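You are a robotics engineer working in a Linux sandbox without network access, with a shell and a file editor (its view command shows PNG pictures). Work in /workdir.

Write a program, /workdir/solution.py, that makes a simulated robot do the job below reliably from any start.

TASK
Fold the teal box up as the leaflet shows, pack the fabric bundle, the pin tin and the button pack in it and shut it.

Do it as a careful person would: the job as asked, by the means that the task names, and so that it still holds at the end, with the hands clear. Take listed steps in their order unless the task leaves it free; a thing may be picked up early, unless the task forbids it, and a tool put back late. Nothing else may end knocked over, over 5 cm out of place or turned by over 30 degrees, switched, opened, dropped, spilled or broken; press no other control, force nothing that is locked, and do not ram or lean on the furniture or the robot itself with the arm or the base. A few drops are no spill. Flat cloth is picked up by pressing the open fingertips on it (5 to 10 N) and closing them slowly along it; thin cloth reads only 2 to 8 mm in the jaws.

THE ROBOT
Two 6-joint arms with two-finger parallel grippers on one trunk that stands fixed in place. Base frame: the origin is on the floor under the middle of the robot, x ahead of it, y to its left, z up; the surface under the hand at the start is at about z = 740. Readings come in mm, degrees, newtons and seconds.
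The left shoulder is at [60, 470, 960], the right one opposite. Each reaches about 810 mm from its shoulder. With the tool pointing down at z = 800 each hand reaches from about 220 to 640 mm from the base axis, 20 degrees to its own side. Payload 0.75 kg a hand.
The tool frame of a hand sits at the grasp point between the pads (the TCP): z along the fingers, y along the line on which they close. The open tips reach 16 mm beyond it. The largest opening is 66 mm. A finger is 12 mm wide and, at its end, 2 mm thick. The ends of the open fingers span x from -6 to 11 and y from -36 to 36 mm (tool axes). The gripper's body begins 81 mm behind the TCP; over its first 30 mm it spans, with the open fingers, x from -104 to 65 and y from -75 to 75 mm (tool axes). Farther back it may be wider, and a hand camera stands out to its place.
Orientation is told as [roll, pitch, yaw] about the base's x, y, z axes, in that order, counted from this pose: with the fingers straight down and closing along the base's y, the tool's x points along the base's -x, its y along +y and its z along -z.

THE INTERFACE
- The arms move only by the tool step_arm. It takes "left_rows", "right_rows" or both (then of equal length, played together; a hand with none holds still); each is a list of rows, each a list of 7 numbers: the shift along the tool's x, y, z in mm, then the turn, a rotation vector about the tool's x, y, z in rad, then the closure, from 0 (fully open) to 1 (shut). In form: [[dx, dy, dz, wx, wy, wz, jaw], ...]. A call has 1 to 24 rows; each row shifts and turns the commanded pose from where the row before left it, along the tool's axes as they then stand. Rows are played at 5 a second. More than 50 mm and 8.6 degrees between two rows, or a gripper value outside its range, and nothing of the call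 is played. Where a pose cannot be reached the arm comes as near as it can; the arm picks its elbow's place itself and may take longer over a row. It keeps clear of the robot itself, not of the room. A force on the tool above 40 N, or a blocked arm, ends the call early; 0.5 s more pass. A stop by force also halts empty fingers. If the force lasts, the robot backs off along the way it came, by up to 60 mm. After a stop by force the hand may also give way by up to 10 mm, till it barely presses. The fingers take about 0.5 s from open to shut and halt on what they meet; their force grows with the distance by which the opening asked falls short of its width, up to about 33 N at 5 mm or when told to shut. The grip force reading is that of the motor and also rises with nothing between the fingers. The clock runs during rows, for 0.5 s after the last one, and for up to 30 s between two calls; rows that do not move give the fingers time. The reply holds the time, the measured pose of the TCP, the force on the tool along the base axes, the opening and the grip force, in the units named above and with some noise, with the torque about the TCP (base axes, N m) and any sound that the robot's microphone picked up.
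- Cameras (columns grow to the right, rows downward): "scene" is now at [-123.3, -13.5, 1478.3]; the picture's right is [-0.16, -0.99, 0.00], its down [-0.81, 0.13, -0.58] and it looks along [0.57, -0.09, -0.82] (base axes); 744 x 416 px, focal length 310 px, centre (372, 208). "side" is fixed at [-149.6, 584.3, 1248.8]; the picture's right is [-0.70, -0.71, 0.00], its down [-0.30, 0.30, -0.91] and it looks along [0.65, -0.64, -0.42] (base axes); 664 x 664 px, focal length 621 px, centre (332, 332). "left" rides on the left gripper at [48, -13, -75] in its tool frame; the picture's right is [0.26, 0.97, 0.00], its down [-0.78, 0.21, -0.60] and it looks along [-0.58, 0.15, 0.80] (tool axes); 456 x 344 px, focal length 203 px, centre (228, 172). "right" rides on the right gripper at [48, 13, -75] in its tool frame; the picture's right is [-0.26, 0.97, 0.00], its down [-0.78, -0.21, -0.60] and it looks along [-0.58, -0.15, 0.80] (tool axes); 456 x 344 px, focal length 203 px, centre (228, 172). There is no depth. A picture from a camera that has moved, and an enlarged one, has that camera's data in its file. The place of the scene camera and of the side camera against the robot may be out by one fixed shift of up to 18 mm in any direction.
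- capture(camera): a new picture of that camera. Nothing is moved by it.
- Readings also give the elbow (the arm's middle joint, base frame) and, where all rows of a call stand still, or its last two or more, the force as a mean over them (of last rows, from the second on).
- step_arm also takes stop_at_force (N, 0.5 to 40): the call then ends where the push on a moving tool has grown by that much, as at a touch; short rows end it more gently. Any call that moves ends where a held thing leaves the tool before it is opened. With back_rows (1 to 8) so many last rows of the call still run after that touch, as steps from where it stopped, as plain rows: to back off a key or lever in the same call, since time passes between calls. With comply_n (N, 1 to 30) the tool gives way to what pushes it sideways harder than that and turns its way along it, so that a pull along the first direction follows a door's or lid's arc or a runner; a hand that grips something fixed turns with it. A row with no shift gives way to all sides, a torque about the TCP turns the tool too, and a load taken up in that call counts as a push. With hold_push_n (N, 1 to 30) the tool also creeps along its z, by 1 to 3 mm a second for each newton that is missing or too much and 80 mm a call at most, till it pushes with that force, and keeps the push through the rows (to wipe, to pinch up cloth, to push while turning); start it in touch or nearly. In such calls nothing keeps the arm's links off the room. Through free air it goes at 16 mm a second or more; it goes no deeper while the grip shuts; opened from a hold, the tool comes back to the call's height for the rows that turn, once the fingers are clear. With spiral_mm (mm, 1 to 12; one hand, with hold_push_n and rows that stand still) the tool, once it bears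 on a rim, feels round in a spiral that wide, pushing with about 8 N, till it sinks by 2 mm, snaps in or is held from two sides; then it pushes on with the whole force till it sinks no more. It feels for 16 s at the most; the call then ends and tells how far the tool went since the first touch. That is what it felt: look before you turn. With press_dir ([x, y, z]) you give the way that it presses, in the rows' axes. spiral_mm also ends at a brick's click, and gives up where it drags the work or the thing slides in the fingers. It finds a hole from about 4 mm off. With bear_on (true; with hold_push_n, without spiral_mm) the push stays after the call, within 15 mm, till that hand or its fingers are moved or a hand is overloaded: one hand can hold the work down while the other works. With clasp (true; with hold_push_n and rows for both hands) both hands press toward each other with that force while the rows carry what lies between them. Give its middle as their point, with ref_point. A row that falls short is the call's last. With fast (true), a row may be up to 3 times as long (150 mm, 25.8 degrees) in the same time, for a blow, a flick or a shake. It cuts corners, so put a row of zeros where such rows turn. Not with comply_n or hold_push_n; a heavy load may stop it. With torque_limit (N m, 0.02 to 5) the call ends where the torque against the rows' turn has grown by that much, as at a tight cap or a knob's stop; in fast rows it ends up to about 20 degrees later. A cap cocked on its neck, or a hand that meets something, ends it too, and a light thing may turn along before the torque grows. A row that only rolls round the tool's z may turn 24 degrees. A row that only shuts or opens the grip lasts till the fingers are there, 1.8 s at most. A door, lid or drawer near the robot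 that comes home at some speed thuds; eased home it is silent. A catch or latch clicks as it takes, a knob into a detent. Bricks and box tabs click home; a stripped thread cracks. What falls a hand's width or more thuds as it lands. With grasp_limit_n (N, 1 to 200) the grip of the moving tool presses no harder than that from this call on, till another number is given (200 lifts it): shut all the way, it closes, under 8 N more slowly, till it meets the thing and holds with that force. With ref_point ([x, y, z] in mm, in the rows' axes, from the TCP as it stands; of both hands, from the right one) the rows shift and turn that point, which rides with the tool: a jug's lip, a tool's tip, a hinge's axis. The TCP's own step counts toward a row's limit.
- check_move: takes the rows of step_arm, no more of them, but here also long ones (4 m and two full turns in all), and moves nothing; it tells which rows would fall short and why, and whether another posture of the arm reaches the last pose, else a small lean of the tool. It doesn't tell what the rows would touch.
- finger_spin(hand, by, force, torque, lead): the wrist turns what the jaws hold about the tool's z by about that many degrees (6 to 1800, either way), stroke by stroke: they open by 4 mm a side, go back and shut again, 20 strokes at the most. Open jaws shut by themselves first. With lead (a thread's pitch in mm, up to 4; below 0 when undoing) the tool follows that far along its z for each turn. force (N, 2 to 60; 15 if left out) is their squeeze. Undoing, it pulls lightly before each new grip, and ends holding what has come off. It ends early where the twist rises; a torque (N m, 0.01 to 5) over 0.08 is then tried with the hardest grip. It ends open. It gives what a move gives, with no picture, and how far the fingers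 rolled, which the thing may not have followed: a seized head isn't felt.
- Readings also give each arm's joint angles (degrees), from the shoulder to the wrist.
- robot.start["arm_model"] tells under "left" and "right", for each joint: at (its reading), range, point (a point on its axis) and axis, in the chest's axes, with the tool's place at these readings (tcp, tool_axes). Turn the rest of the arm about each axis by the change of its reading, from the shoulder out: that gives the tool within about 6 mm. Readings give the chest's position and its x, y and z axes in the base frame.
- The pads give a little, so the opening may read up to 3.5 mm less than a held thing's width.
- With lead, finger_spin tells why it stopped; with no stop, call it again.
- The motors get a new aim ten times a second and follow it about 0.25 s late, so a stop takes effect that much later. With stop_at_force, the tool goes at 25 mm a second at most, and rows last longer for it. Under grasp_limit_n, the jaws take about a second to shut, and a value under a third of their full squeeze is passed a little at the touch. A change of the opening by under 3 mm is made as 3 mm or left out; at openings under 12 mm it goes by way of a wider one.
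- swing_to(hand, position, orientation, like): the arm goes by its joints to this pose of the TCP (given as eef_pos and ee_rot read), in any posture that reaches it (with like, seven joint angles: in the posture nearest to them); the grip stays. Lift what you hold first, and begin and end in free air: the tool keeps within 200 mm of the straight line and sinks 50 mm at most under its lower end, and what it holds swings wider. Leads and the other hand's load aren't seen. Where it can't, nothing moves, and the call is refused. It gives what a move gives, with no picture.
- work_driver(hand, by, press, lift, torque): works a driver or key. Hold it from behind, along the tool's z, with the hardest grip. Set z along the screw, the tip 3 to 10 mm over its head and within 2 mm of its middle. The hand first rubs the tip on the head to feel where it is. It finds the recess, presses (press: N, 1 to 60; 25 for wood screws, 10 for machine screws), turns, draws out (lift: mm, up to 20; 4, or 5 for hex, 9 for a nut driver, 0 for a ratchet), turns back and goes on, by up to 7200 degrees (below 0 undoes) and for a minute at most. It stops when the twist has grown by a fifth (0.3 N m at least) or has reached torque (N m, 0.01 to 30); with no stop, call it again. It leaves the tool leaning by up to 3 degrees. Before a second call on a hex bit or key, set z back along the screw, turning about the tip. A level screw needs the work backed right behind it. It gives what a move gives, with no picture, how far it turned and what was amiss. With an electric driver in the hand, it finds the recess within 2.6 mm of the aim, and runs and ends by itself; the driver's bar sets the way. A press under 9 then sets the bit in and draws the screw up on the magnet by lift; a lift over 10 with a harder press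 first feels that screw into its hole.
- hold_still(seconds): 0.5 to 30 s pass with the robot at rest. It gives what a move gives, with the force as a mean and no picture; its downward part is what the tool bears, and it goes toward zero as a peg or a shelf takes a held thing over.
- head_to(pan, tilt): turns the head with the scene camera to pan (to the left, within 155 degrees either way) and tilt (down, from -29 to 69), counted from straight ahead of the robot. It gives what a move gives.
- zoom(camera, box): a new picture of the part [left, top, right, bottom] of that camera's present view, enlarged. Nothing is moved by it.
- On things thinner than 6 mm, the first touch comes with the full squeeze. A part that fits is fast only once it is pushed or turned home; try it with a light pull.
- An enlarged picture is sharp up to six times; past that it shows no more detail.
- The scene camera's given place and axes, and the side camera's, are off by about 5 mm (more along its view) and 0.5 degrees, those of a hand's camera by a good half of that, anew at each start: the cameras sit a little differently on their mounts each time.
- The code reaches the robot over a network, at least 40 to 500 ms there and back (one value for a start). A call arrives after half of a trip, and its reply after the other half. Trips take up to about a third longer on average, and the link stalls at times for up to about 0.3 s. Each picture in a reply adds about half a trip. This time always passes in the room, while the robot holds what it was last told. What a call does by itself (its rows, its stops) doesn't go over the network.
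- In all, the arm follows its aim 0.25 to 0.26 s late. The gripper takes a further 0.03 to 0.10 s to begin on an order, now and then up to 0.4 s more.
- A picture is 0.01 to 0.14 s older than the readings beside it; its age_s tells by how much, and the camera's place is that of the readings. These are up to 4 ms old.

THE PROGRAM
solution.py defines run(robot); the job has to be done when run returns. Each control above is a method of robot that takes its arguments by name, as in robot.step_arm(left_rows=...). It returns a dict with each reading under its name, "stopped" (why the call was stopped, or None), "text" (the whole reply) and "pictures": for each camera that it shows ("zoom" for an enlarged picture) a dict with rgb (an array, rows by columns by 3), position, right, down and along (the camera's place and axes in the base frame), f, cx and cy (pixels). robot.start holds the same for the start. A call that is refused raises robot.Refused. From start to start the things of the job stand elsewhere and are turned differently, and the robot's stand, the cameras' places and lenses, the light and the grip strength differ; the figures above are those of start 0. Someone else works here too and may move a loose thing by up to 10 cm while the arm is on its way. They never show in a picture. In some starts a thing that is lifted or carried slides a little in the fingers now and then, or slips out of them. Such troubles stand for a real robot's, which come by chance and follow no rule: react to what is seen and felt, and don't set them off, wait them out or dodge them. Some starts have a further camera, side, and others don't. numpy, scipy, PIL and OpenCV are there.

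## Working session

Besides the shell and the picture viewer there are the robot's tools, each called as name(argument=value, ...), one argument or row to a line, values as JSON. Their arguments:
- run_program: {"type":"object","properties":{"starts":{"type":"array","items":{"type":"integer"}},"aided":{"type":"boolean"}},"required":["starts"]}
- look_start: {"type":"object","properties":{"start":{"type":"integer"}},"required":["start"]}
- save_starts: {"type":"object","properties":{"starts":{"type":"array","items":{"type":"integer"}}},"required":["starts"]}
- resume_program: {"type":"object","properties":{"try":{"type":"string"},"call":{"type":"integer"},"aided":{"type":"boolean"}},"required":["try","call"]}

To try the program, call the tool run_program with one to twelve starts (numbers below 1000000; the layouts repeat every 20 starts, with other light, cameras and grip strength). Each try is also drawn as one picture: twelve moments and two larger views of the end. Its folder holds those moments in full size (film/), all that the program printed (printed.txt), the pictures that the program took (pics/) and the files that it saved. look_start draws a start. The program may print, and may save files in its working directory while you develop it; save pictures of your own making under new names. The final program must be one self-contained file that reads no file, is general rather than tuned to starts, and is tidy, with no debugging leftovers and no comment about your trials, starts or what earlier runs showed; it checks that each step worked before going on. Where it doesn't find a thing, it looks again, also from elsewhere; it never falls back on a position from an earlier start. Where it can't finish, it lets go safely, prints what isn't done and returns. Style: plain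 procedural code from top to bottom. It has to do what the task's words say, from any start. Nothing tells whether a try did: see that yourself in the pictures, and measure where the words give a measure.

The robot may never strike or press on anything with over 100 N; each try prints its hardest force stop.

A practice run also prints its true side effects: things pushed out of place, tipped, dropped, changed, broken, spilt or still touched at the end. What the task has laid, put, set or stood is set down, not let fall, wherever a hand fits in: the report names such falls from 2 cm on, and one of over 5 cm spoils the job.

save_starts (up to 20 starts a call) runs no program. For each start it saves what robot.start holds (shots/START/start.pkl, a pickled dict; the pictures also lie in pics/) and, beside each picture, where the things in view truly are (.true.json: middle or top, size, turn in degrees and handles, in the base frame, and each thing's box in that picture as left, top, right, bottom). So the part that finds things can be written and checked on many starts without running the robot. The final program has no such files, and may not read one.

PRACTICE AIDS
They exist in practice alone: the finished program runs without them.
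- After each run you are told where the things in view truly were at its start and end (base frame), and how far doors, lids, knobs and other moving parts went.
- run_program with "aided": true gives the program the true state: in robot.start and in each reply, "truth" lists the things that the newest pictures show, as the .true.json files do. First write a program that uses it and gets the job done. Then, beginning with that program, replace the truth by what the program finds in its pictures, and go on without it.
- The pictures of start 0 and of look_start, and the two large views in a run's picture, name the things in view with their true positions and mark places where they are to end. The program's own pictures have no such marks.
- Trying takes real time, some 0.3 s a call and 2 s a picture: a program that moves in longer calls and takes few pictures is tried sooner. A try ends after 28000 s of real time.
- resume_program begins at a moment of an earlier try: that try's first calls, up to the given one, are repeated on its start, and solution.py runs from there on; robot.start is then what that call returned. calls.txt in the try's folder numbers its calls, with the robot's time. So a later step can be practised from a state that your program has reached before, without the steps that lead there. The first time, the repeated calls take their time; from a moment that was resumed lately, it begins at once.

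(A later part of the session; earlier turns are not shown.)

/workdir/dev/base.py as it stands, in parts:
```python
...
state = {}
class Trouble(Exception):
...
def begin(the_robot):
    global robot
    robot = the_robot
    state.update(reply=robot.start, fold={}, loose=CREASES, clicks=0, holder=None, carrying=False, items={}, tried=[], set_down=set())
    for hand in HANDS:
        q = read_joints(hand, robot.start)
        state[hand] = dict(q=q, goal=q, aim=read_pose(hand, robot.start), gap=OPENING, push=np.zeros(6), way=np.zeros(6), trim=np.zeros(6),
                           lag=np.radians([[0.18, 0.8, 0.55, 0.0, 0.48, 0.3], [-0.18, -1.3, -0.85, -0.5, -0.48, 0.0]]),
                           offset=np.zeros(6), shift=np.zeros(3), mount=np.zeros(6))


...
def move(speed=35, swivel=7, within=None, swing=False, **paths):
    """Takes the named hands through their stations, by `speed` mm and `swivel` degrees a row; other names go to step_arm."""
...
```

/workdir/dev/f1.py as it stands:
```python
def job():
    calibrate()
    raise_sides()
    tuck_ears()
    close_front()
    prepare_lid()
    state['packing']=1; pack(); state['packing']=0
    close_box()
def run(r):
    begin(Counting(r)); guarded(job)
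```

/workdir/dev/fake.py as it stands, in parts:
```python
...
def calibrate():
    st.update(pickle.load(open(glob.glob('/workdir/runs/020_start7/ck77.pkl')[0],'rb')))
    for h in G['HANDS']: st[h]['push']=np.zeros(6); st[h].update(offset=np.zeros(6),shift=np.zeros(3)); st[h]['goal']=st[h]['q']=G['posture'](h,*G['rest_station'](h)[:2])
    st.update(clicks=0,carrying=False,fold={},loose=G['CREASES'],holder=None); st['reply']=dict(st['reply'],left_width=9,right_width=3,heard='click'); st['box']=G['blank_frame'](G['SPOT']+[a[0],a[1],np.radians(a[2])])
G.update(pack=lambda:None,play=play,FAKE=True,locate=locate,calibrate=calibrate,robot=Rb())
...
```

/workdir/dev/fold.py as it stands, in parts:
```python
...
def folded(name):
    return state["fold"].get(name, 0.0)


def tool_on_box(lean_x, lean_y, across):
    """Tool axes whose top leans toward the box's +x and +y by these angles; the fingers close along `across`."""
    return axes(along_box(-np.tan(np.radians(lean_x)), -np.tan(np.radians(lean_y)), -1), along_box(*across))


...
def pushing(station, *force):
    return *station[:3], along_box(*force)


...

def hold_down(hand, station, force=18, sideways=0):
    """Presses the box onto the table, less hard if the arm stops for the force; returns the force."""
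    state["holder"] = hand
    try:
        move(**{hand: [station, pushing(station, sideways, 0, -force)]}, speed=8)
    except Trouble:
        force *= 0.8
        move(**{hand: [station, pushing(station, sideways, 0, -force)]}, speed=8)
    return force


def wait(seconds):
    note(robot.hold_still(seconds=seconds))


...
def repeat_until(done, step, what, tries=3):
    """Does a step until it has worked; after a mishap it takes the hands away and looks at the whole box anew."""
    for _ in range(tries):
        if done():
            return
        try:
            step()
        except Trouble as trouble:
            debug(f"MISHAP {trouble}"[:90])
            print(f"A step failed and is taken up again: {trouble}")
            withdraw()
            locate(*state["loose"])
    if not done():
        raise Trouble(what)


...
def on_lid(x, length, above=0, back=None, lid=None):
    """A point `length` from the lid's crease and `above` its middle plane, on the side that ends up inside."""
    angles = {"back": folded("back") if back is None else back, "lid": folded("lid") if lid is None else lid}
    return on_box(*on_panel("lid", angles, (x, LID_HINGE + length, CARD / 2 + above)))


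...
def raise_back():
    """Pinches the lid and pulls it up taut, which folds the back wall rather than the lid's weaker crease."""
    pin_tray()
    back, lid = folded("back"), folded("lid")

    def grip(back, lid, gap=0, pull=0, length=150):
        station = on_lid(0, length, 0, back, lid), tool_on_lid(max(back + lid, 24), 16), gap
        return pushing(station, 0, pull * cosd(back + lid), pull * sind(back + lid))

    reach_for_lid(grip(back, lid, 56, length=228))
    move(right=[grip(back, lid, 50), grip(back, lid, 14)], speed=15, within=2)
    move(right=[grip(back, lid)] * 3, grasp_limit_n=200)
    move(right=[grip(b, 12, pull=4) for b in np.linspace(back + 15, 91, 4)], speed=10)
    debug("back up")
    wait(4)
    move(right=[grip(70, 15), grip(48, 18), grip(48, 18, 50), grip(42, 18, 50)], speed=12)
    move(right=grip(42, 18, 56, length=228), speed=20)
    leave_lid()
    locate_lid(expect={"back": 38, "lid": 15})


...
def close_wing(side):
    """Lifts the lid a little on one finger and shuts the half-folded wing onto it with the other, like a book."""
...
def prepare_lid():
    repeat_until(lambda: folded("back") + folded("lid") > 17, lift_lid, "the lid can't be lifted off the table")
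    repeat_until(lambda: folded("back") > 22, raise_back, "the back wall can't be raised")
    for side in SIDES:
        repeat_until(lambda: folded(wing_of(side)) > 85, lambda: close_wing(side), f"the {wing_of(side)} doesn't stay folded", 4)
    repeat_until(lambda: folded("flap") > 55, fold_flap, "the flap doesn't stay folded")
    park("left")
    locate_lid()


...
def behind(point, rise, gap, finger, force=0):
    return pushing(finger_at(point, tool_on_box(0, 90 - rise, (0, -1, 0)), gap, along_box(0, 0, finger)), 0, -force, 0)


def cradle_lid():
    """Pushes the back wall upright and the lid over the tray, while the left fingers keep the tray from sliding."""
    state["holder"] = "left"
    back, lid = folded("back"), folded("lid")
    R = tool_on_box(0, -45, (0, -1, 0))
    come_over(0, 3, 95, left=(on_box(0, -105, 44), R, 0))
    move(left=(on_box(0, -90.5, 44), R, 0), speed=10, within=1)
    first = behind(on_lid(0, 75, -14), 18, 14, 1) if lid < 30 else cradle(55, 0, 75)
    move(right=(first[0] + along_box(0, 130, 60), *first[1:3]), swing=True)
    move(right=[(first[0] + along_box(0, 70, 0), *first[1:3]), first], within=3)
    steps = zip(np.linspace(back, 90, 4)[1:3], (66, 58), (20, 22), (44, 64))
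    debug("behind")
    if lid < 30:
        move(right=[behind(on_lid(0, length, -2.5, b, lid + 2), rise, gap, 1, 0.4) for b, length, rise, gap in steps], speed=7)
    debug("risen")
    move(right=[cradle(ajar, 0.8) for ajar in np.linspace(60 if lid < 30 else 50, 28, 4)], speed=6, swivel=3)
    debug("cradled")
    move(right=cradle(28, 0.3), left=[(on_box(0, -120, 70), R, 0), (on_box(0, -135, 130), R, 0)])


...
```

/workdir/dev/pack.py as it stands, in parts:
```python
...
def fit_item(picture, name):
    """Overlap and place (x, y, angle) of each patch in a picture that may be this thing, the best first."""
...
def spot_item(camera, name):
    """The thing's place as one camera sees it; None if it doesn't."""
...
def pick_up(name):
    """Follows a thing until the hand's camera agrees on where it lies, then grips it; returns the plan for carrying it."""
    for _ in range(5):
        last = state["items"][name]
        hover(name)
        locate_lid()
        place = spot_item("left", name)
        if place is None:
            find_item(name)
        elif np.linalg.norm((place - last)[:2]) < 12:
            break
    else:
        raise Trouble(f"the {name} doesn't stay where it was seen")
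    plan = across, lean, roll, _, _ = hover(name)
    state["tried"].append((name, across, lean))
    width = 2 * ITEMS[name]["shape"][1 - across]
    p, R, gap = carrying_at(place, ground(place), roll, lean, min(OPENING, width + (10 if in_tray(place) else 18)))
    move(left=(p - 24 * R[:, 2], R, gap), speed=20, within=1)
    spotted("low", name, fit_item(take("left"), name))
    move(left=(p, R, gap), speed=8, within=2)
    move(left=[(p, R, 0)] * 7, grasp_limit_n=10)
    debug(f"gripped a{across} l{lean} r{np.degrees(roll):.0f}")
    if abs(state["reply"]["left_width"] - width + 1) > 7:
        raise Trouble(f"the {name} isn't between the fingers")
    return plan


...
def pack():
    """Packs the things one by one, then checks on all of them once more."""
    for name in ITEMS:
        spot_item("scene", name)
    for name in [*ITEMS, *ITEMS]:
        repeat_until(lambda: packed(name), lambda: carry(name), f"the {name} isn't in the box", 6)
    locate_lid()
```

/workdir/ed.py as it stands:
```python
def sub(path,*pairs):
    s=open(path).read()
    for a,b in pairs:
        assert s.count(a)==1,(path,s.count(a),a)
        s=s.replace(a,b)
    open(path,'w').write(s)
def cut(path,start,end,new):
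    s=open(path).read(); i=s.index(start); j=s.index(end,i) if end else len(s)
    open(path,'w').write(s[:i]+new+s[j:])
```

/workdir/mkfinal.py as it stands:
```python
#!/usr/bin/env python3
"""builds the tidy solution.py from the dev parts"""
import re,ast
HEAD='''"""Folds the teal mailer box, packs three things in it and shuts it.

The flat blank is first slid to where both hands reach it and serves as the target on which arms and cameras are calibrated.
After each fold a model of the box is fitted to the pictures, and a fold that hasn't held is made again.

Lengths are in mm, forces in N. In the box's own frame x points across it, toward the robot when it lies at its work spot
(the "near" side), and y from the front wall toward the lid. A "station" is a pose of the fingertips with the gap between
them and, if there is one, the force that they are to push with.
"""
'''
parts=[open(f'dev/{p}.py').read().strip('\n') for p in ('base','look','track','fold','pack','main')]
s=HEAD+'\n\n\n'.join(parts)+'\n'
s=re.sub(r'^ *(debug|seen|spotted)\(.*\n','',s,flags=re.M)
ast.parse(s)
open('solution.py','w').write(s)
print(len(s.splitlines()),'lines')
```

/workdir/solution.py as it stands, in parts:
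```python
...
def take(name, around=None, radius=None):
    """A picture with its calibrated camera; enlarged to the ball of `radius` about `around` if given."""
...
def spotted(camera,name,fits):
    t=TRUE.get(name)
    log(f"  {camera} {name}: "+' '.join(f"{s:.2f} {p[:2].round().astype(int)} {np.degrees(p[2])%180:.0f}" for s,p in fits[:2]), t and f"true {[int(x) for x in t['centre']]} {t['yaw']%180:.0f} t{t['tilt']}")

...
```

View /tmp/m.png

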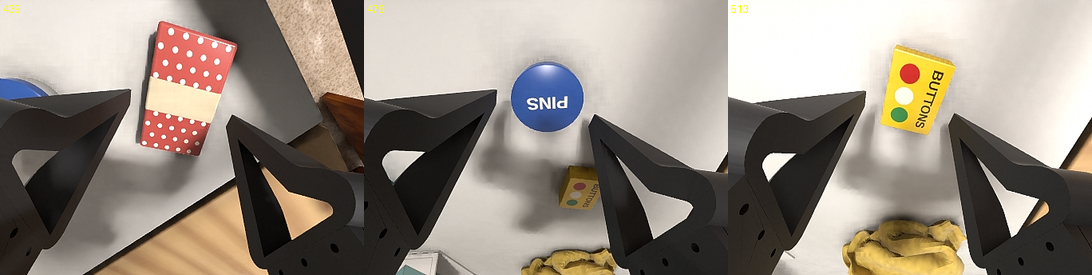

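```bash
cd /workdir && python3 - <<'EOF'
from ed import cut,sub
F='dev/fold.py'
cut(F,'def hold_down','def wait','''def hold_down(hand, station, force=18, sideways=0):
    """Presses the box onto the table, less hard after each stop for force in this step; returns the force."""
    force *= 0.85 ** state["force_stops"]
    state["holder"] = hand
    move(**{hand: [station, pushing(station, sideways, 0, -force)]}, speed=8)
    return force


''')
sub(F,('''    for _ in range(tries):
        if done():
            return
''','''    state["force_stops"] = 0
    for _ in range(tries):
        if done():
            return
'''),
('''            print(f"A step failed''','''            state["force_stops"] += "force" in str(trouble)
            print(f"A step failed'''),
('> 85, lambda: close_wing(side)','> 83, lambda: close_wing(side)'),
('''    back, lid = folded("back"), folded("lid")
    R = tool_on_box(0, -45, (0, -1, 0))
''','''    back, lid = folded("back"), max(folded("lid"), 38 - folded("back"))
    R = tool_on_box(0, -45, (0, -1, 0))
'''),
('behind(on_lid(0, 75, -14), 18, 14, 1)','behind(on_lid(0, 75, -14, back, lid), 18, 14, 1)'))
sub('dev/base.py',('holder=None, carrying=False,','holder=None, force_stops=0, carrying=False,'))
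sub('dev/pack.py',('''    spotted("low", name, fit_item(take("left"), name))
''','''    closer = spot_item("left", name)
    if closer is None or np.linalg.norm((closer - place)[:2]) > 5:
        raise Trouble(f"the {name} is no longer under the fingers")
'''))
EOF
sed -i "s/holder=None);/holder=None,force_stops=0);/" dev/fake.py; python3 mk.py dev/f1.py; LID=-6 python3 dev/fake.py | cut -c1-160; python3 mkfinal.py; python3 -m pyflakes solution.py 2>/dev/null | head; cp -r dev bak/dev063; cp solution.py bak/final064.py
```

```text
! repeat_until:995 tip_up:1036 n16 apart72 | r q4>42 reach502 plat14 dq2 body93 box999 q=[ 64  36  96 -10  42 146] | l q4>50 reach568 plat161 dq0 body42 box999 
! tip_up:1037 park:947 n11 apart90 | l q4>50 reach574 plat161 dq3 body42 box999 q=[ -40   51   50  -25   62 -135] | r q4>42 reach463 plat14 dq3 body93 box999 q=
! repeat_until:995 close_wing:1389 n7 apart205 | r q4>74 reach461 plat197 dq2 body23 box999 q=[ 7 46 92 75 74 16]
! shut_lid:1466 cradle_lid:1449 n7 apart285 | r q4>69 reach375 plat161 dq4 body18 box999 q=[ 13  43 114  93  69 -65]
! shut_lid:1466 cradle_lid:1453 n11 apart216 | r q4>60 reach389 plat158 dq1 body21 box999 q=[ 24  39 111  97  60 -57]
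! shut_lid:1478 park:948 n14 apart167 | l q4>59 reach482 plat148 dq8 body208 box81 q=[-13  -5 112   0  73  67] | r q4>45 reach417 plat148 dq5 body153 box2 q=[  
calls, seconds [203, 550.1999999999996]
1806 lines
```

run_program(
  starts=[40,41,44,46,47,49,51,55,57,58],
)

```text
start 40: the program ran to its end; ended at 1281 s after 678 calls; force stops 0; side effects: none; picture: runs/064_start40/film.png
truly, at the start (base frame, mm): teal box middle [434.0, -246.0, 741.0], turned 174.0 degrees; fabric bundle middle [385.0, 252.0, 749.0], turned -92.0 degrees; teal box inside top [433.0, -248.0, 743.0], turned 174.0 degrees; pin tin middle [672.0, 271.0, 749.0], turned 77.0 degrees; button pack middle [640.0, 170.0, 749.0], turned 54.0 degrees; teal box right front ear middle [339.0, -123.0, 741.0], turned to -0.0 degrees (shut 90.0, open 0.0); teal box front wall middle [445.0, -134.0, 741.0], turned to -0.0 degrees (shut 90.0, open 0.0); teal box wall top middle [448.0, -105.0, 741.0], turned to -0.0 degrees (shut 90.0, open 0.0); teal box right side middle [327.0, -235.0, 741.0], turned to -0.0 degrees (shut 90.0, open 0.0); teal box inner wall middle [451.0, -77.0, 741.0], turned to -0.0 degrees (shut 90.0, open 0.0); teal box left front ear middle [551.0, -145.0, 741.0], turned to -0.0 degrees (shut 90.0, open 0.0); teal box right back ear middle [316.0, -346.0, 741.0], turned to 0.0 degrees (shut 90.0, open 0.0); teal box left side middle [540.0, -257.0, 741.0], turned to -0.0 degrees (shut 90.0, open 0.0); teal box back wall middle [422.0, -358.0, 741.0], turned to -0.0 degrees (shut 90.0, open 0.0); teal box left back ear middle [529.0, -368.0, 741.0], turned to 0.0 degrees (shut 90.0, open 0.0); teal box right lid wing middle [315.0, -458.0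, 741.0], turned to 0.0 degrees (shut 90.0, open 0.0)
truly, at the end (base frame, mm): teal box middle [344.0, 5.0, 741.0], turned -178.0 degrees; fabric bundle middle [356.0, -34.0, 752.0], turned 7.0 degrees; teal box inside top [344.0, 3.0, 743.0], turned -178.0 degrees; pin tin middle [422.0, 109.0, 766.0], turned -12.0 degrees; button pack middle [640.0, 170.0, 749.0], turned 54.0 degrees; teal box lid flap middle [352.0, -238.0, 898.0], turned to 67.3 degrees (shut 90.0, open 0.0); teal box lid middle [351.0, -185.0, 824.0], turned to 9.8 degrees (shut 90.0, open 0.0); teal box left lid wing middle [426.0, -171.0, 841.0], turned to 92.6 degrees (shut 90.0, open 0.0); teal box right lid wing middle [274.0, -176.0, 841.0], turned to 90.8 degrees (shut 90.0, open 0.0); teal box wall top middle [342.0, 89.0, 793.0], turned to 85.7 degrees (shut 90.0, open 0.0); folded yellow t-shirt middle [468.0, -753.0, 771.0], turned -89.0 degrees; folded yellow t-shirt middle [466.0, -750.0, 750.0], turned -91.0 degrees; teal box front wall middle [342.0, 92.0, 767.0], turned to 89.5 degrees (shut 90.0, open 0.0); teal box left front ear middle [394.0, 90.0, 767.0], turned to 89.6 degrees (shut 90.0, open 0.0); teal box inner wall middle [342.0, 85.0, 768.0], turned to 93.5 degrees (shut 90.0, open 0.0); teal box right front ear middle [289.0, 87.0, 768.0], turned to 89.6 degrees (shut 90.0, open 0.0)
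truly, parts that move: teal box right front ear turns from 90 (shut) to 0 (open) degrees: -0 at the start, -17.5 to 143.8 on the way, 89.6 at the end; teal box front wall turns from 90 (shut) to 0 (open) degrees: -0 at the start, -0 to 90.8 on the way, 89.5 at the end; teal box wall top turns from 90 (shut) to 0 (open) degrees: -0 at the start, -0.1 to 96.8 on the way, 85.7 at the end; teal box right side turns from 90 (shut) to 0 (open) degrees: -0 at the start, -0 to 142.4 on the way, 89 at the end; teal box inner wall turns from 90 (shut) to 0 (open) degrees: -0 at the start, -0 to 109.3 on the way, 93.5 at the end; teal box left front ear turns from 90 (shut) to 0 (open) degrees: -0 at the start, -8.5 to 144.1 on the way, 89.6 at the end; teal box right back ear turns from 90 (shut) to 0 (open) degrees: 0 at the start, -17.4 to 142.8 on the way, 83.8 at the end; teal box left side turns from 90 (shut) to 0 (open) degrees: -0 at the start, -0 to 138.7 on the way, 89.8 at the end
Done: find the flat box.
Done: fold up the sides.
Done: fold in the ears.
Done: fold and latch the front wall.
Done: fold the back wall, the wings and the flap.
A step failed and is taken up again: stopped in row 5 (left hand): the held thing left the tool; the commanded pose is now the measured one
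A step failed and is taken up again: the pin tin doesn't stay where it was seen
A step failed and is taken up again: the pin tin doesn't stay where it was seen
A step failed and is taken up again: the pin tin doesn't stay where it was seen
A step failed and is taken up again: the pin tin doesn't stay where it was seen
A step failed and is taken up again: the pin tin doesn't stay where it was seen
Stopped, as the pin tin isn't in the box. Not done: pack the three things; shut the lid.

start 41: the program ran to its end; ended at 1116 s after 555 calls; force stops 0; side effects: none; picture: runs/064_start41/film.png
truly, at the start (base frame, mm): teal box middle [443.0, -76.0, 741.0], turned -146.0 degrees; fabric bundle middle [369.0, 307.0, 749.0], turned 51.0 degrees; teal box inside top [444.0, -78.0, 743.0], turned -146.0 degrees; pin tin middle [531.0, 231.0, 749.0], turned -153.0 degrees; button pack middle [670.0, 239.0, 749.0], turned -79.0 degrees; teal box right side middle [353.0, -136.0, 741.0], turned to -0.0 degrees (shut 90.0, open 0.0); teal box right front ear middle [291.0, -42.0, 741.0], turned to -0.0 degrees (shut 90.0, open 0.0); teal box front wall middle [380.0, 17.0, 741.0], turned to -0.0 degrees (shut 90.0, open 0.0); teal box wall top middle [364.0, 41.0, 741.0], turned to -0.0 degrees (shut 90.0, open 0.0); teal box right back ear middle [415.0, -229.0, 741.0], turned to 0.0 degrees (shut 90.0, open 0.0); teal box inner wall middle [349.0, 65.0, 741.0], turned to -0.0 degrees (shut 90.0, open 0.0); teal box back wall middle [505.0, -170.0, 741.0], turned to -0.0 degrees (shut 90.0, open 0.0); teal box left front ear middle [469.0, 77.0, 741.0], turned to -0.0 degrees (shut 90.0, open 0.0); teal box left side middle [532.0, -17.0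, 741.0], turned to -0.0 degrees (shut 90.0, open 0.0); teal box left back ear middle [594.0, -110.0, 741.0], turned to 0.0 degrees (shut 90.0, open 0.0); teal box right lid wing middle [485.0, -315.0, 741.0], turned to 0.0 degrees (shut 90.0, open 0.0)
truly, at the end (base frame, mm): teal box middle [399.0, 32.0, 741.0], turned -177.0 degrees; fabric bundle middle [401.0, 1.0, 752.0], turned 3.0 degrees; teal box inside top [399.0, 30.0, 743.0], turned -177.0 degrees; pin tin middle [422.0, 59.0, 752.0], turned 145.0 degrees; button pack middle [363.0, 58.0, 752.0], turned 3.0 degrees; folded yellow t-shirt middle [468.0, -653.0, 771.0], turned -89.0 degrees; folded yellow t-shirt middle [466.0, -650.0, 750.0], turned -91.0 degrees; teal box wall top middle [394.0, 115.0, 793.0], turned to 80.3 degrees (shut 90.0, open 0.0); teal box front wall middle [394.0, 119.0, 767.0], turned to 89.5 degrees (shut 90.0, open 0.0); teal box inner wall middle [394.0, 111.0, 768.0], turned to 98.8 degrees (shut 90.0, open 0.0); teal box right front ear middle [342.0, 112.0, 767.0], turned to 89.6 degrees (shut 90.0, open 0.0); teal box lid flap middle [395.0, 107.0, 771.0], turned to 87.0 degrees (shut 90.0, open 0.0); teal box left front ear middle [446.0, 118.0, 767.0], turned to 89.6 degrees (shut 90.0, open 0.0); teal box lid middle [400.0, 25.0, 792.0], turned to 92.7 degrees (shut 90.0, open 0.0); teal box right side middle [318.0, 27.0, 767.0], turned to 89.6 degrees (shut 90.0, open 0.0); teal box right lid wing middle [322.0, 23.0, 772.0], turned to 89.0 degrees (shut 90.0, open 0.0)
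truly, parts that move: teal box right side turns from 90 (shut) to 0 (open) degrees: -0 at the start, -0 to 143.8 on the way, 89.6 at the end; teal box right front ear turns from 90 (shut) to 0 (open) degrees: -0 at the start, -21.2 to 145.9 on the way, 89.6 at the end; teal box front wall turns from 90 (shut) to 0 (open) degrees: -0 at the start, -0 to 90.6 on the way, 89.5 at the end; teal box wall top turns from 90 (shut) to 0 (open) degrees: -0 at the start, -0.1 to 95.4 on the way, 80.3 at the end; teal box right back ear turns from 90 (shut) to 0 (open) degrees: 0 at the start, -21.2 to 144.9 on the way, 89.4 at the end; teal box inner wall turns from 90 (shut) to 0 (open) degrees: -0 at the start, -0 to 107.9 on the way, 98.8 at the end; teal box back wall turns from 90 (shut) to 0 (open) degrees: -0 at the start, -2.1 to 90.5 on the way, 87.5 at the end; teal box left front ear turns from 90 (shut) to 0 (open) degrees: -0 at the start, -5 to 144.1 on the way, 89.6 at the end
Done: find the flat box.
Done: fold up the sides.
Done: fold in the ears.
Done: fold and latch the front wall.
Done: fold the back wall, the wings and the flap.
Done: pack the three things.
Done: shut the lid.

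start 44: the program ran to its end; ended at 1205 s after 609 calls; force stops 3, the hardest at 40 N; side effects: none; picture: runs/064_start44/film.png
truly, at the start (base frame, mm): teal box middle [463.0, -91.0, 741.0], turned -167.0 degrees; fabric bundle middle [265.0, 226.0, 749.0], turned -151.0 degrees; teal box inside top [463.0, -93.0, 743.0], turned -167.0 degrees; pin tin middle [370.0, 362.0, 749.0], turned -96.0 degrees; button pack middle [470.0, 261.0, 749.0], turned -87.0 degrees; teal box right side middle [359.0, -116.0, 741.0], turned to -0.0 degrees (shut 90.0, open 0.0); teal box right front ear middle [333.0, -6.0, 741.0], turned to -0.0 degrees (shut 90.0, open 0.0); teal box front wall middle [437.0, 18.0, 741.0], turned to -0.0 degrees (shut 90.0, open 0.0); teal box wall top middle [430.0, 46.0, 741.0], turned to -0.0 degrees (shut 90.0, open 0.0); teal box right back ear middle [384.0, -225.0, 741.0], turned to 0.0 degrees (shut 90.0, open 0.0); teal box inner wall middle [424.0, 74.0, 741.0], turned to -0.0 degrees (shut 90.0, open 0.0); teal box back wall middle [489.0, -201.0, 741.0], turned to -0.0 degrees (shut 90.0, open 0.0); teal box left side middle [567.0, -67.0, 741.0], turned to -0.0 degrees (shut 90.0, open 0.0); teal box left front ear middle [541.0, 43.0, 741.0], turned to -0.0 degrees (shut 90.0, open 0.0); teal box right lid wing middle [420.0, -330.0, 741.0], turned to 0.0 degrees (shut 90.0, open 0.0); teal box left back ear middle [593.0, -175.0, 741.0], turned to 0.0 degrees (shut 90.0, open 0.0)
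truly, at the end (base frame, mm): teal box middle [389.0, 9.0, 741.0], turned 175.0 degrees; fabric bundle middle [385.0, -18.0, 752.0], turned -5.0 degrees; teal box inside top [389.0, 7.0, 743.0], turned 175.0 degrees; pin tin middle [419.0, 36.0, 752.0], turned 146.0 degrees; button pack middle [359.0, 45.0, 752.0], turned -5.0 degrees; teal box lid flap middle [366.0, -257.0, 866.0], turned to 66.8 degrees (shut 90.0, open 0.0); folded yellow t-shirt middle [368.0, -653.0, 771.0], turned -89.0 degrees; folded yellow t-shirt middle [366.0, -650.0, 750.0], turned -91.0 degrees; teal box lid middle [371.0, -194.0, 800.0], turned to 19.4 degrees (shut 90.0, open 0.0); teal box left lid wing middle [448.0, -193.0, 818.0], turned to 90.7 degrees (shut 90.0, open 0.0); teal box right lid wing middle [295.0, -179.0, 818.0], turned to 89.5 degrees (shut 90.0, open 0.0); teal box wall top middle [397.0, 92.0, 793.0], turned to 85.3 degrees (shut 90.0, open 0.0); teal box right front ear middle [344.0, 97.0, 768.0], turned to 89.6 degrees (shut 90.0, open 0.0); teal box front wall middle [397.0, 95.0, 767.0], turned to 89.5 degrees (shut 90.0, open 0.0); teal box inner wall middle [396.0, 88.0, 768.0], turned to 93.8 degrees (shut 90.0, open 0.0); teal box left front ear middle [449.0, 87.0, 768.0], turned to 89.6 degrees (shut 90.0, open 0.0)
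truly, parts that move: teal box right side turns from 90 (shut) to 0 (open) degrees: -0 at the start, -0 to 141.7 on the way, 89 at the end; teal box right front ear turns from 90 (shut) to 0 (open) degrees: -0 at the start, -14.8 to 146.1 on the way, 89.6 at the end; teal box front wall turns from 90 (shut) to 0 (open) degrees: -0 at the start, -0 to 90.6 on the way, 89.5 at the end; teal box wall top turns from 90 (shut) to 0 (open) degrees: -0 at the start, -0.1 to 93.7 on the way, 85.3 at the end; teal box right back ear turns from 90 (shut) to 0 (open) degrees: 0 at the start, -14.7 to 143 on the way, 83.1 at the end; teal box inner wall turns from 90 (shut) to 0 (open) degrees: -0 at the start, -0 to 107 on the way, 93.8 at the end; teal box back wall turns from 90 (shut) to 0 (open) degrees: -0 at the start, -2 to 84.3 on the way, 14.5 at the end; teal box left side turns from 90 (shut) to 0 (open) degrees: -0 at the start, -0 to 137.5 on the way, 88.9 at the end
Done: find the flat box.
Done: fold up the sides.
Done: fold in the ears.
Done: fold and latch the front wall.
A step failed and is taken up again: the far wing hasn't turned with the fingers
Done: fold the back wall, the wings and the flap.
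A step failed and is taken up again: the pin tin is no longer under the fingers
Done: pack the three things.
A step failed and is taken up again: stopped in row 6 (right hand): the force on the tool passed its limit at 40 N (the readings are from after the stop); the commanded pose is now the measured one
A step failed and is taken up again: stopped in row 6 (right hand): the force on the tool passed its limit at 40 N (the readings are from after the stop); the commanded pose is now the measured one
A step failed and is taken up again: stopped in row 5 (right hand): the force on the tool passed its limit at 40 N (the readings are from after the stop); the commanded pose is now the measured one
Stopped, as the lid doesn't go in. Not done: shut the lid.

start 46: the program ran to its end; ended at 1363 s after 582 calls; force stops 0; side effects: none; picture: runs/064_start46/film.png
truly, at the start (base frame, mm): teal box middle [403.0, -74.0, 741.0], turned -171.0 degrees; fabric bundle middle [332.0, 257.0, 749.0], turned -170.0 degrees; teal box inside top [403.0, -76.0, 743.0], turned -171.0 degrees; pin tin middle [535.0, 265.0, 749.0], turned -1.0 degrees; button pack middle [460.0, 231.0, 749.0], turned -98.0 degrees; teal box right side middle [297.0, -91.0, 741.0], turned to -0.0 degrees (shut 90.0, open 0.0); teal box right back ear middle [315.0, -201.0, 741.0], turned to 0.0 degrees (shut 90.0, open 0.0); teal box back wall middle [420.0, -185.0, 741.0], turned to -0.0 degrees (shut 90.0, open 0.0); teal box right front ear middle [279.0, 20.0, 741.0], turned to -0.0 degrees (shut 90.0, open 0.0); teal box front wall middle [385.0, 37.0, 741.0], turned to -0.0 degrees (shut 90.0, open 0.0); teal box inner wall middle [376.0, 93.0, 741.0], turned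 to -0.0 degrees (shut 90.0, open 0.0); teal box left side middle [508.0, -57.0, 741.0], turned to -0.0 degrees (shut 90.0, open 0.0); teal box wall top middle [380.0, 65.0, 741.0], turned to -0.0 degrees (shut 90.0, open 0.0); teal box left back ear middle [526.0, -167.0, 741.0], turned to 0.0 degrees (shut 90.0, open 0.0); teal box right lid wing middle [342.0, -309.0, 741.0], turned to 0.0 degrees (shut 90.0, open 0.0); teal box lid middle [437.0, -291.0, 741.0], turned to 0.0 degrees (shut 90.0, open 0.0)
truly, at the end (base frame, mm): teal box middle [401.0, 40.0, 741.0], turned -177.0 degrees; fabric bundle middle [401.0, 8.0, 752.0], turned -177.0 degrees; teal box inside top [401.0, 38.0, 743.0], turned -177.0 degrees; pin tin middle [427.0, 69.0, 752.0], turned -125.0 degrees; button pack middle [367.0, 68.0, 752.0], turned 3.0 degrees; folded yellow t-shirt middle [368.0, -653.0, 771.0], turned -89.0 degrees; folded yellow t-shirt middle [366.0, -650.0, 750.0], turned -91.0 degrees; teal box wall top middle [397.0, 123.0, 793.0], turned to 86.4 degrees (shut 90.0, open 0.0); teal box front wall middle [397.0, 126.0, 767.0], turned to 89.4 degrees (shut 90.0, open 0.0); teal box lid flap middle [397.0, 115.0, 779.0], turned to 89.1 degrees (shut 90.0, open 0.0); teal box right front ear middle [344.0, 120.0, 767.0], turned to 89.6 degrees (shut 90.0, open 0.0); teal box inner wall middle [397.0, 119.0, 768.0], turned to 92.8 degrees (shut 90.0, open 0.0); teal box left front ear middle [449.0, 126.0, 767.0], turned to 89.6 degrees (shut 90.0, open 0.0); thread cone middle [645.0, 615.0, 771.0], turned -90.0 degrees; teal box lid middle [402.0, 32.0, 796.0], turned to 90.1 degrees (shut 90.0, open 0.0); teal box right lid wing middle [326.0, 33.0, 776.0], turned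 to 94.7 degrees (shut 90.0, open 0.0)
truly, parts that move: teal box right side turns from 90 (shut) to 0 (open) degrees: -0 at the start, -0 to 143.2 on the way, 89.1 at the end; teal box right back ear turns from 90 (shut) to 0 (open) degrees: 0 at the start, -19.6 to 143.7 on the way, 89.4 at the end; teal box back wall turns from 90 (shut) to 0 (open) degrees: -0 at the start, -2 to 90.5 on the way, 87.4 at the end; teal box right front ear turns from 90 (shut) to 0 (open) degrees: -0 at the start, -19.7 to 145.3 on the way, 89.6 at the end; teal box front wall turns from 90 (shut) to 0 (open) degrees: -0 at the start, -0 to 90.6 on the way, 89.4 at the end; teal box inner wall turns from 90 (shut) to 0 (open) degrees: -0 at the start, -0 to 106.9 on the way, 92.8 at the end; teal box left side turns from 90 (shut) to 0 (open) degrees: -0 at the start, -0 to 133.8 on the way, 89 at the end; teal box wall top turns from 90 (shut) to 0 (open) degrees: -0 at the start, -0 to 97 on the way, 86.4 at the end
Done: find the flat box.
Done: fold up the sides.
Done: fold in the ears.
Done: fold and latch the front wall.
Done: fold the back wall, the wings and the flap.
A step failed and is taken up again: the pin tin is no longer under the fingers
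Done: pack the three things.
Done: shut the lid.

start 47: the program ran to its end; ended at 1022 s after 535 calls; force stops 0; side effects: none; picture: runs/064_start47/film.png
truly, at the start (base frame, mm): teal box middle [336.0, -103.0, 741.0], turned -126.0 degrees; fabric bundle middle [247.0, 299.0, 749.0], turned 159.0 degrees; teal box inside top [337.0, -104.0, 743.0], turned -126.0 degrees; pin tin middle [349.0, 299.0, 749.0], turned 171.0 degrees; button pack middle [464.0, 263.0, 749.0], turned 75.0 degrees; teal box left side middle [399.0, -17.0, 741.0], turned to -0.0 degrees (shut 90.0, open 0.0); teal box left front ear middle [308.0, 50.0, 741.0], turned to -0.0 degrees (shut 90.0, open 0.0); teal box front wall middle [245.0, -37.0, 741.0], turned to -0.0 degrees (shut 90.0, open 0.0); teal box wall top middle [222.0, -20.0, 741.0], turned to -0.0 degrees (shut 90.0, open 0.0); teal box left back ear middle [489.0, -83.0, 741.0], turned to 0.0 degrees (shut 90.0, open 0.0); teal box back wall middle [426.0, -169.0, 741.0], turned to -0.0 degrees (shut 90.0, open 0.0); teal box inner wall middle [199.0, -3.0, 741.0], turned to -0.0 degrees (shut 90.0, open 0.0); teal box right side middle [272.0, -190.0, 741.0], turned to -0.0 degrees (shut 90.0, open 0.0); teal box right front ear middle [182.0, -123.0, 741.0], turned to -0.0 degrees (shut 90.0, open 0.0); teal box right back ear middle [362.0, -255.0, 741.0], turned to 0.0 degrees (shut 90.0, open 0.0); teal box left lid wing middle [572.0, -157.0, 741.0], turned to 0.0 degrees (shut 90.0, open 0.0)
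truly, at the end (base frame, mm): teal box middle [397.0, 32.0, 741.0], turned -176.0 degrees; fabric bundle middle [398.0, -1.0, 752.0], turned 4.0 degrees; teal box inside top [397.0, 30.0, 743.0], turned -176.0 degrees; pin tin middle [420.0, 63.0, 752.0], turned 108.0 degrees; button pack middle [361.0, 60.0, 752.0], turned -177.0 degrees; folded yellow t-shirt middle [318.0, -653.0, 771.0], turned -89.0 degrees; folded yellow t-shirt middle [316.0, -650.0, 750.0], turned -91.0 degrees; teal box wall top middle [391.0, 115.0, 793.0], turned to 83.8 degrees (shut 90.0, open 0.0); teal box front wall middle [391.0, 119.0, 767.0], turned to 89.5 degrees (shut 90.0, open 0.0); teal box inner wall middle [392.0, 112.0, 768.0], turned to 95.4 degrees (shut 90.0, open 0.0); teal box right front ear middle [339.0, 112.0, 767.0], turned to 89.6 degrees (shut 90.0, open 0.0); teal box left front ear middle [444.0, 119.0, 767.0], turned to 89.6 degrees (shut 90.0, open 0.0); teal box lid flap middle [392.0, 108.0, 765.0], turned to 87.7 degrees (shut 90.0, open 0.0); thread cone middle [595.0, 615.0, 771.0], turned -90.0 degrees; teal box lid middle [397.0, 27.0, 789.0], turned to 92.5 degrees (shut 90.0, open 0.0); teal box right side middle [315.0, 27.0, 767.0], turned to 89.6 degrees (shut 90.0, open 0.0)
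truly, parts that move: teal box left side turns from 90 (shut) to 0 (open) degrees: -0 at the start, -0 to 136 on the way, 88.9 at the end; teal box left front ear turns from 90 (shut) to 0 (open) degrees: -0 at the start, -3 to 140.8 on the way, 89.6 at the end; teal box front wall turns from 90 (shut) to 0 (open) degrees: -0 at the start, -0 to 90.7 on the way, 89.5 at the end; teal box wall top turns from 90 (shut) to 0 (open) degrees: -0 at the start, -0.1 to 95.8 on the way, 83.8 at the end; teal box left back ear turns from 90 (shut) to 0 (open) degrees: 0 at the start, -3 to 142.5 on the way, 92.4 at the end; teal box back wall turns from 90 (shut) to 0 (open) degrees: -0 at the start, -2 to 90.5 on the way, 89.9 at the end; teal box inner wall turns from 90 (shut) to 0 (open) degrees: -0 at the start, -0 to 107.2 on the way, 95.4 at the end; teal box right side turns from 90 (shut) to 0 (open) degrees: -0 at the start, -0 to 144.5 on the way, 89.6 at the end
Done: find the flat box.
Done: fold up the sides.
Done: fold in the ears.
Done: fold and latch the front wall.
Done: fold the back wall, the wings and the flap.
Done: pack the three things.
Done: shut the lid.

start 49: the program ran to its end; ended at 1089 s after 576 calls; force stops 0; side effects: none; picture: runs/064_start49/film.png
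truly, at the start (base frame, mm): teal box middle [395.0, -74.0, 741.0], turned -144.0 degrees; fabric bundle middle [379.0, 308.0, 749.0], turned 80.0 degrees; teal box inside top [396.0, -75.0, 743.0], turned -144.0 degrees; pin tin middle [261.0, 245.0, 749.0], turned 22.0 degrees; button pack middle [676.0, 257.0, 749.0], turned 98.0 degrees; teal box left front ear middle [416.0, 80.0, 741.0], turned to -0.0 degrees (shut 90.0, open 0.0); teal box inner wall middle [296.0, 64.0, 741.0], turned to -0.0 degrees (shut 90.0, open 0.0); teal box wall top middle [313.0, 41.0, 741.0], turned to -0.0 degrees (shut 90.0, open 0.0); teal box front wall middle [330.0, 17.0, 741.0], turned to -0.0 degrees (shut 90.0, open 0.0); teal box right front ear middle [243.0, -45.0, 741.0], turned to -0.0 degrees (shut 90.0, open 0.0); teal box right side middle [308.0, -136.0, 741.0], turned to -0.0 degrees (shut 90.0, open 0.0); teal box left side middle [482.0, -11.0, 741.0], turned to -0.0 degrees (shut 90.0, open 0.0); teal box right back ear middle [374.0, -227.0, 741.0], turned to 0.0 degrees (shut 90.0, open 0.0); teal box back wall middle [461.0, -165.0, 741.0], turned to -0.0 degrees (shut 90.0, open 0.0); teal box left back ear middle [548.0, -102.0, 741.0], turned to 0.0 degrees (shut 90.0, open 0.0)
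truly, at the end (base frame, mm): teal box middle [399.0, 32.0, 741.0], turned -177.0 degrees; fabric bundle middle [401.0, 4.0, 752.0], turned -177.0 degrees; teal box inside top [400.0, 31.0, 743.0], turned -177.0 degrees; pin tin middle [424.0, 62.0, 752.0], turned -68.0 degrees; button pack middle [362.0, 60.0, 752.0], turned -178.0 degrees; folded yellow t-shirt middle [418.0, -703.0, 771.0], turned -89.0 degrees; folded yellow t-shirt middle [416.0, -700.0, 750.0], turned -91.0 degrees; teal box wall top middle [395.0, 116.0, 793.0], turned to 86.3 degrees (shut 90.0, open 0.0); teal box front wall middle [395.0, 119.0, 767.0], turned to 89.4 degrees (shut 90.0, open 0.0); teal box right front ear middle [343.0, 113.0, 767.0], turned to 89.6 degrees (shut 90.0, open 0.0); teal box inner wall middle [396.0, 112.0, 768.0], turned to 92.8 degrees (shut 90.0, open 0.0); teal box lid flap middle [396.0, 108.0, 772.0], turned to 87.5 degrees (shut 90.0, open 0.0); teal box left front ear middle [448.0, 118.0, 767.0], turned to 89.6 degrees (shut 90.0, open 0.0); teal box lid middle [400.0, 25.0, 793.0], turned to 92.2 degrees (shut 90.0, open 0.0); thread cone middle [695.0, 565.0, 771.0], turned -90.0 degrees; teal box right lid wing middle [322.0, 25.0, 773.0], turned to 89.1 degrees (shut 90.0, open 0.0)
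truly, parts that move: teal box left front ear turns from 90 (shut) to 0 (open) degrees: -0 at the start, -4.8 to 143.6 on the way, 89.6 at the end; teal box inner wall turns from 90 (shut) to 0 (open) degrees: -0 at the start, -0 to 107.5 on the way, 92.8 at the end; teal box wall top turns from 90 (shut) to 0 (open) degrees: -0 at the start, -0.1 to 95.6 on the way, 86.3 at the end; teal box front wall turns from 90 (shut) to 0 (open) degrees: -0 at the start, -0 to 90.8 on the way, 89.4 at the end; teal box right front ear turns from 90 (shut) to 0 (open) degrees: -0 at the start, -22.7 to 146.1 on the way, 89.6 at the end; teal box right side turns from 90 (shut) to 0 (open) degrees: -0 at the start, -0 to 144.3 on the way, 89 at the end; teal box left side turns from 90 (shut) to 0 (open) degrees: -0 at the start, -0 to 136.9 on the way, 89 at the end; teal box right back ear turns from 90 (shut) to 0 (open) degrees: 0 at the start, -22.7 to 143.5 on the way, 89.4 at the end
Done: find the flat box.
Done: fold up the sides.
Done: fold in the ears.
Done: fold and latch the front wall.
Done: fold the back wall, the wings and the flap.
Done: pack the three things.
Done: shut the lid.

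start 51: the program ran to its end; ended at 1171 s after 569 calls; force stops 0; side effects: none; picture: runs/064_start51/film.png
truly, at the start (base frame, mm): teal box middle [427.0, -24.0, 741.0], turned -169.0 degrees; fabric bundle middle [235.0, 382.0, 749.0], turned 132.0 degrees; teal box inside top [428.0, -25.0, 743.0], turned -169.0 degrees; pin tin middle [441.0, 397.0, 749.0], turned -34.0 degrees; button pack middle [334.0, 427.0, 749.0], turned -90.0 degrees; teal box right side middle [322.0, -44.0, 741.0], turned to -0.0 degrees (shut 90.0, open 0.0); teal box right front ear middle [301.0, 67.0, 741.0], turned to -0.0 degrees (shut 90.0, open 0.0); teal box front wall middle [406.0, 87.0, 741.0], turned to -0.0 degrees (shut 90.0, open 0.0); teal box wall top middle [401.0, 115.0, 741.0], turned to -0.0 degrees (shut 90.0, open 0.0); teal box right back ear middle [343.0, -154.0, 741.0], turned to 0.0 degrees (shut 90.0, open 0.0); teal box inner wall middle [395.0, 143.0, 741.0], turned to -0.0 degrees (shut 90.0, open 0.0); teal box back wall middle [449.0, -134.0, 741.0], turned to -0.0 degrees (shut 90.0, open 0.0); teal box left side middle [533.0, -3.0, 741.0], turned to -0.0 degrees (shut 90.0, open 0.0); teal box left front ear middle [511.0, 107.0, 741.0], turned to -0.0 degrees (shut 90.0, open 0.0); teal box right lid wing middle [374.0, -261.0, 741.0], turned to 0.0 degrees (shut 90.0, open 0.0); teal box left back ear middle [553.0, -113.0, 741.0], turned to 0.0 degrees (shut 90.0, open 0.0)
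truly, at the end (base frame, mm): teal box middle [397.0, 39.0, 741.0], turned -176.0 degrees; fabric bundle middle [398.0, 6.0, 752.0], turned -175.0 degrees; teal box inside top [397.0, 38.0, 743.0], turned -176.0 degrees; pin tin middle [420.0, 68.0, 752.0], turned -121.0 degrees; button pack middle [359.0, 66.0, 752.0], turned 4.0 degrees; folded yellow t-shirt middle [368.0, -603.0, 771.0], turned -89.0 degrees; folded yellow t-shirt middle [366.0, -600.0, 750.0], turned -91.0 degrees; teal box wall top middle [391.0, 123.0, 793.0], turned to 82.4 degrees (shut 90.0, open 0.0); teal box front wall middle [390.0, 126.0, 767.0], turned to 89.5 degrees (shut 90.0, open 0.0); teal box inner wall middle [391.0, 119.0, 768.0], turned to 96.7 degrees (shut 90.0, open 0.0); teal box left front ear middle [443.0, 126.0, 767.0], turned to 89.6 degrees (shut 90.0, open 0.0); teal box lid flap middle [391.0, 114.0, 772.0], turned to 87.3 degrees (shut 90.0, open 0.0); teal box right front ear middle [338.0, 118.0, 767.0], turned to 89.6 degrees (shut 90.0, open 0.0); teal box lid middle [398.0, 32.0, 793.0], turned to 92.4 degrees (shut 90.0, open 0.0); teal box left lid wing middle [473.0, 41.0, 773.0], turned to 93.4 degrees (shut 90.0, open 0.0); teal box left side middle [478.0, 45.0, 767.0], turned to 89.5 degrees (shut 90.0, open 0.0)
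truly, parts that move: teal box right side turns from 90 (shut) to 0 (open) degrees: -0 at the start, -0 to 143 on the way, 88.9 at the end; teal box right front ear turns from 90 (shut) to 0 (open) degrees: -0 at the start, -19 to 146.4 on the way, 89.6 at the end; teal box front wall turns from 90 (shut) to 0 (open) degrees: -0 at the start, -0 to 90.7 on the way, 89.5 at the end; teal box wall top turns from 90 (shut) to 0 (open) degrees: -0 at the start, -0 to 95.4 on the way, 82.4 at the end; teal box right back ear turns from 90 (shut) to 0 (open) degrees: 0 at the start, -19 to 143.1 on the way, 89.4 at the end; teal box inner wall turns from 90 (shut) to 0 (open) degrees: -0 at the start, -0 to 107.3 on the way, 96.7 at the end; teal box back wall turns from 90 (shut) to 0 (open) degrees: -0 at the start, -2.1 to 90.5 on the way, 87.5 at the end; teal box left side turns from 90 (shut) to 0 (open) degrees: -0 at the start, -0 to 136.1 on the way, 89.5 at the end
Done: find the flat box.
Done: fold up the sides.
Done: fold in the ears.
Done: fold and latch the front wall.
Done: fold the back wall, the wings and the flap.
Done: pack the three things.
Done: shut the lid.

start 55: the program ran to its end; ended at 1193 s after 536 calls; force stops 0; side effects: none; picture: runs/064_start55/film.png
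truly, at the start (base frame, mm): teal box middle [367.0, -84.0, 741.0], turned -141.0 degrees; fabric bundle middle [269.0, 271.0, 749.0], turned 10.0 degrees; teal box inside top [368.0, -86.0, 743.0], turned -141.0 degrees; pin tin middle [457.0, 249.0, 749.0], turned -9.0 degrees; button pack middle [550.0, 303.0, 749.0], turned 57.0 degrees; teal box right side middle [284.0, -152.0, 741.0], turned to -0.0 degrees (shut 90.0, open 0.0); teal box front wall middle [297.0, 3.0, 741.0], turned to -0.0 degrees (shut 90.0, open 0.0); teal box back wall middle [438.0, -172.0, 741.0], turned to -0.0 degrees (shut 90.0, open 0.0); teal box right front ear middle [213.0, -64.0, 741.0], turned to -0.0 degrees (shut 90.0, open 0.0); teal box left side middle [451.0, -17.0, 741.0], turned to -0.0 degrees (shut 90.0, open 0.0); teal box wall top middle [279.0, 25.0, 741.0], turned to -0.0 degrees (shut 90.0, open 0.0); teal box right back ear middle [354.0, -239.0, 741.0], turned to 0.0 degrees (shut 90.0, open 0.0); teal box inner wall middle [261.0, 48.0, 741.0], turned to -0.0 degrees (shut 90.0, open 0.0); teal box left front ear middle [380.0, 70.0, 741.0], turned to -0.0 degrees (shut 90.0, open 0.0); teal box left back ear middle [521.0, -104.0, 741.0], turned to 0.0 degrees (shut 90.0, open 0.0); teal box lid middle [505.0, -255.0, 741.0], turned to 0.0 degrees (shut 90.0, open 0.0)
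truly, at the end (base frame, mm): teal box middle [397.0, 34.0, 741.0], turned -176.0 degrees; fabric bundle middle [399.0, 0.0, 752.0], turned -176.0 degrees; teal box inside top [397.0, 32.0, 743.0], turned -176.0 degrees; pin tin middle [420.0, 63.0, 752.0], turned -68.0 degrees; button pack middle [360.0, 60.0, 752.0], turned 4.0 degrees; folded yellow t-shirt middle [368.0, -653.0, 771.0], turned -89.0 degrees; folded yellow t-shirt middle [366.0, -650.0, 750.0], turned -91.0 degrees; teal box wall top middle [391.0, 117.0, 793.0], turned to 87.2 degrees (shut 90.0, open 0.0); teal box front wall middle [391.0, 120.0, 767.0], turned to 89.4 degrees (shut 90.0, open 0.0); teal box inner wall middle [392.0, 113.0, 768.0], turned to 92.0 degrees (shut 90.0, open 0.0); teal box right front ear middle [339.0, 114.0, 767.0], turned to 89.6 degrees (shut 90.0, open 0.0); teal box lid flap middle [392.0, 109.0, 773.0], turned to 87.7 degrees (shut 90.0, open 0.0); teal box left front ear middle [444.0, 120.0, 767.0], turned to 89.6 degrees (shut 90.0, open 0.0); thread cone middle [645.0, 615.0, 771.0], turned -90.0 degrees; teal box lid middle [397.0, 27.0, 793.0], turned to 91.9 degrees (shut 90.0, open 0.0); teal box right lid wing middle [321.0, 25.0, 774.0], turned to 91.0 degrees (shut 90.0, open 0.0)
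truly, parts that move: teal box right side turns from 90 (shut) to 0 (open) degrees: -0 at the start, -0 to 143.6 on the way, 89 at the end; teal box front wall turns from 90 (shut) to 0 (open) degrees: -0 at the start, -0 to 90.6 on the way, 89.4 at the end; teal box back wall turns from 90 (shut) to 0 (open) degrees: -0 at the start, -2 to 90.5 on the way, 87.5 at the end; teal box right front ear turns from 90 (shut) to 0 (open) degrees: -0 at the start, -20.7 to 147.1 on the way, 89.6 at the end; teal box left side turns from 90 (shut) to 0 (open) degrees: -0 at the start, -0 to 135.5 on the way, 89 at the end; teal box wall top turns from 90 (shut) to 0 (open) degrees: -0 at the start, -0.1 to 96.5 on the way, 87.2 at the end; teal box right back ear turns from 90 (shut) to 0 (open) degrees: 0 at the start, -20.7 to 141.6 on the way, 89.4 at the end; teal box inner wall turns from 90 (shut) to 0 (open) degrees: -0 at the start, -0 to 106.4 on the way, 92 at the end
Done: find the flat box.
Done: fold up the sides.
Done: fold in the ears.
Done: fold and latch the front wall.
Done: fold the back wall, the wings and the flap.
Done: pack the three things.
Done: shut the lid.

start 57: the program ran to its end; ended at 1048 s after 555 calls; force stops 0; side effects: none; picture: runs/064_start57/film.png
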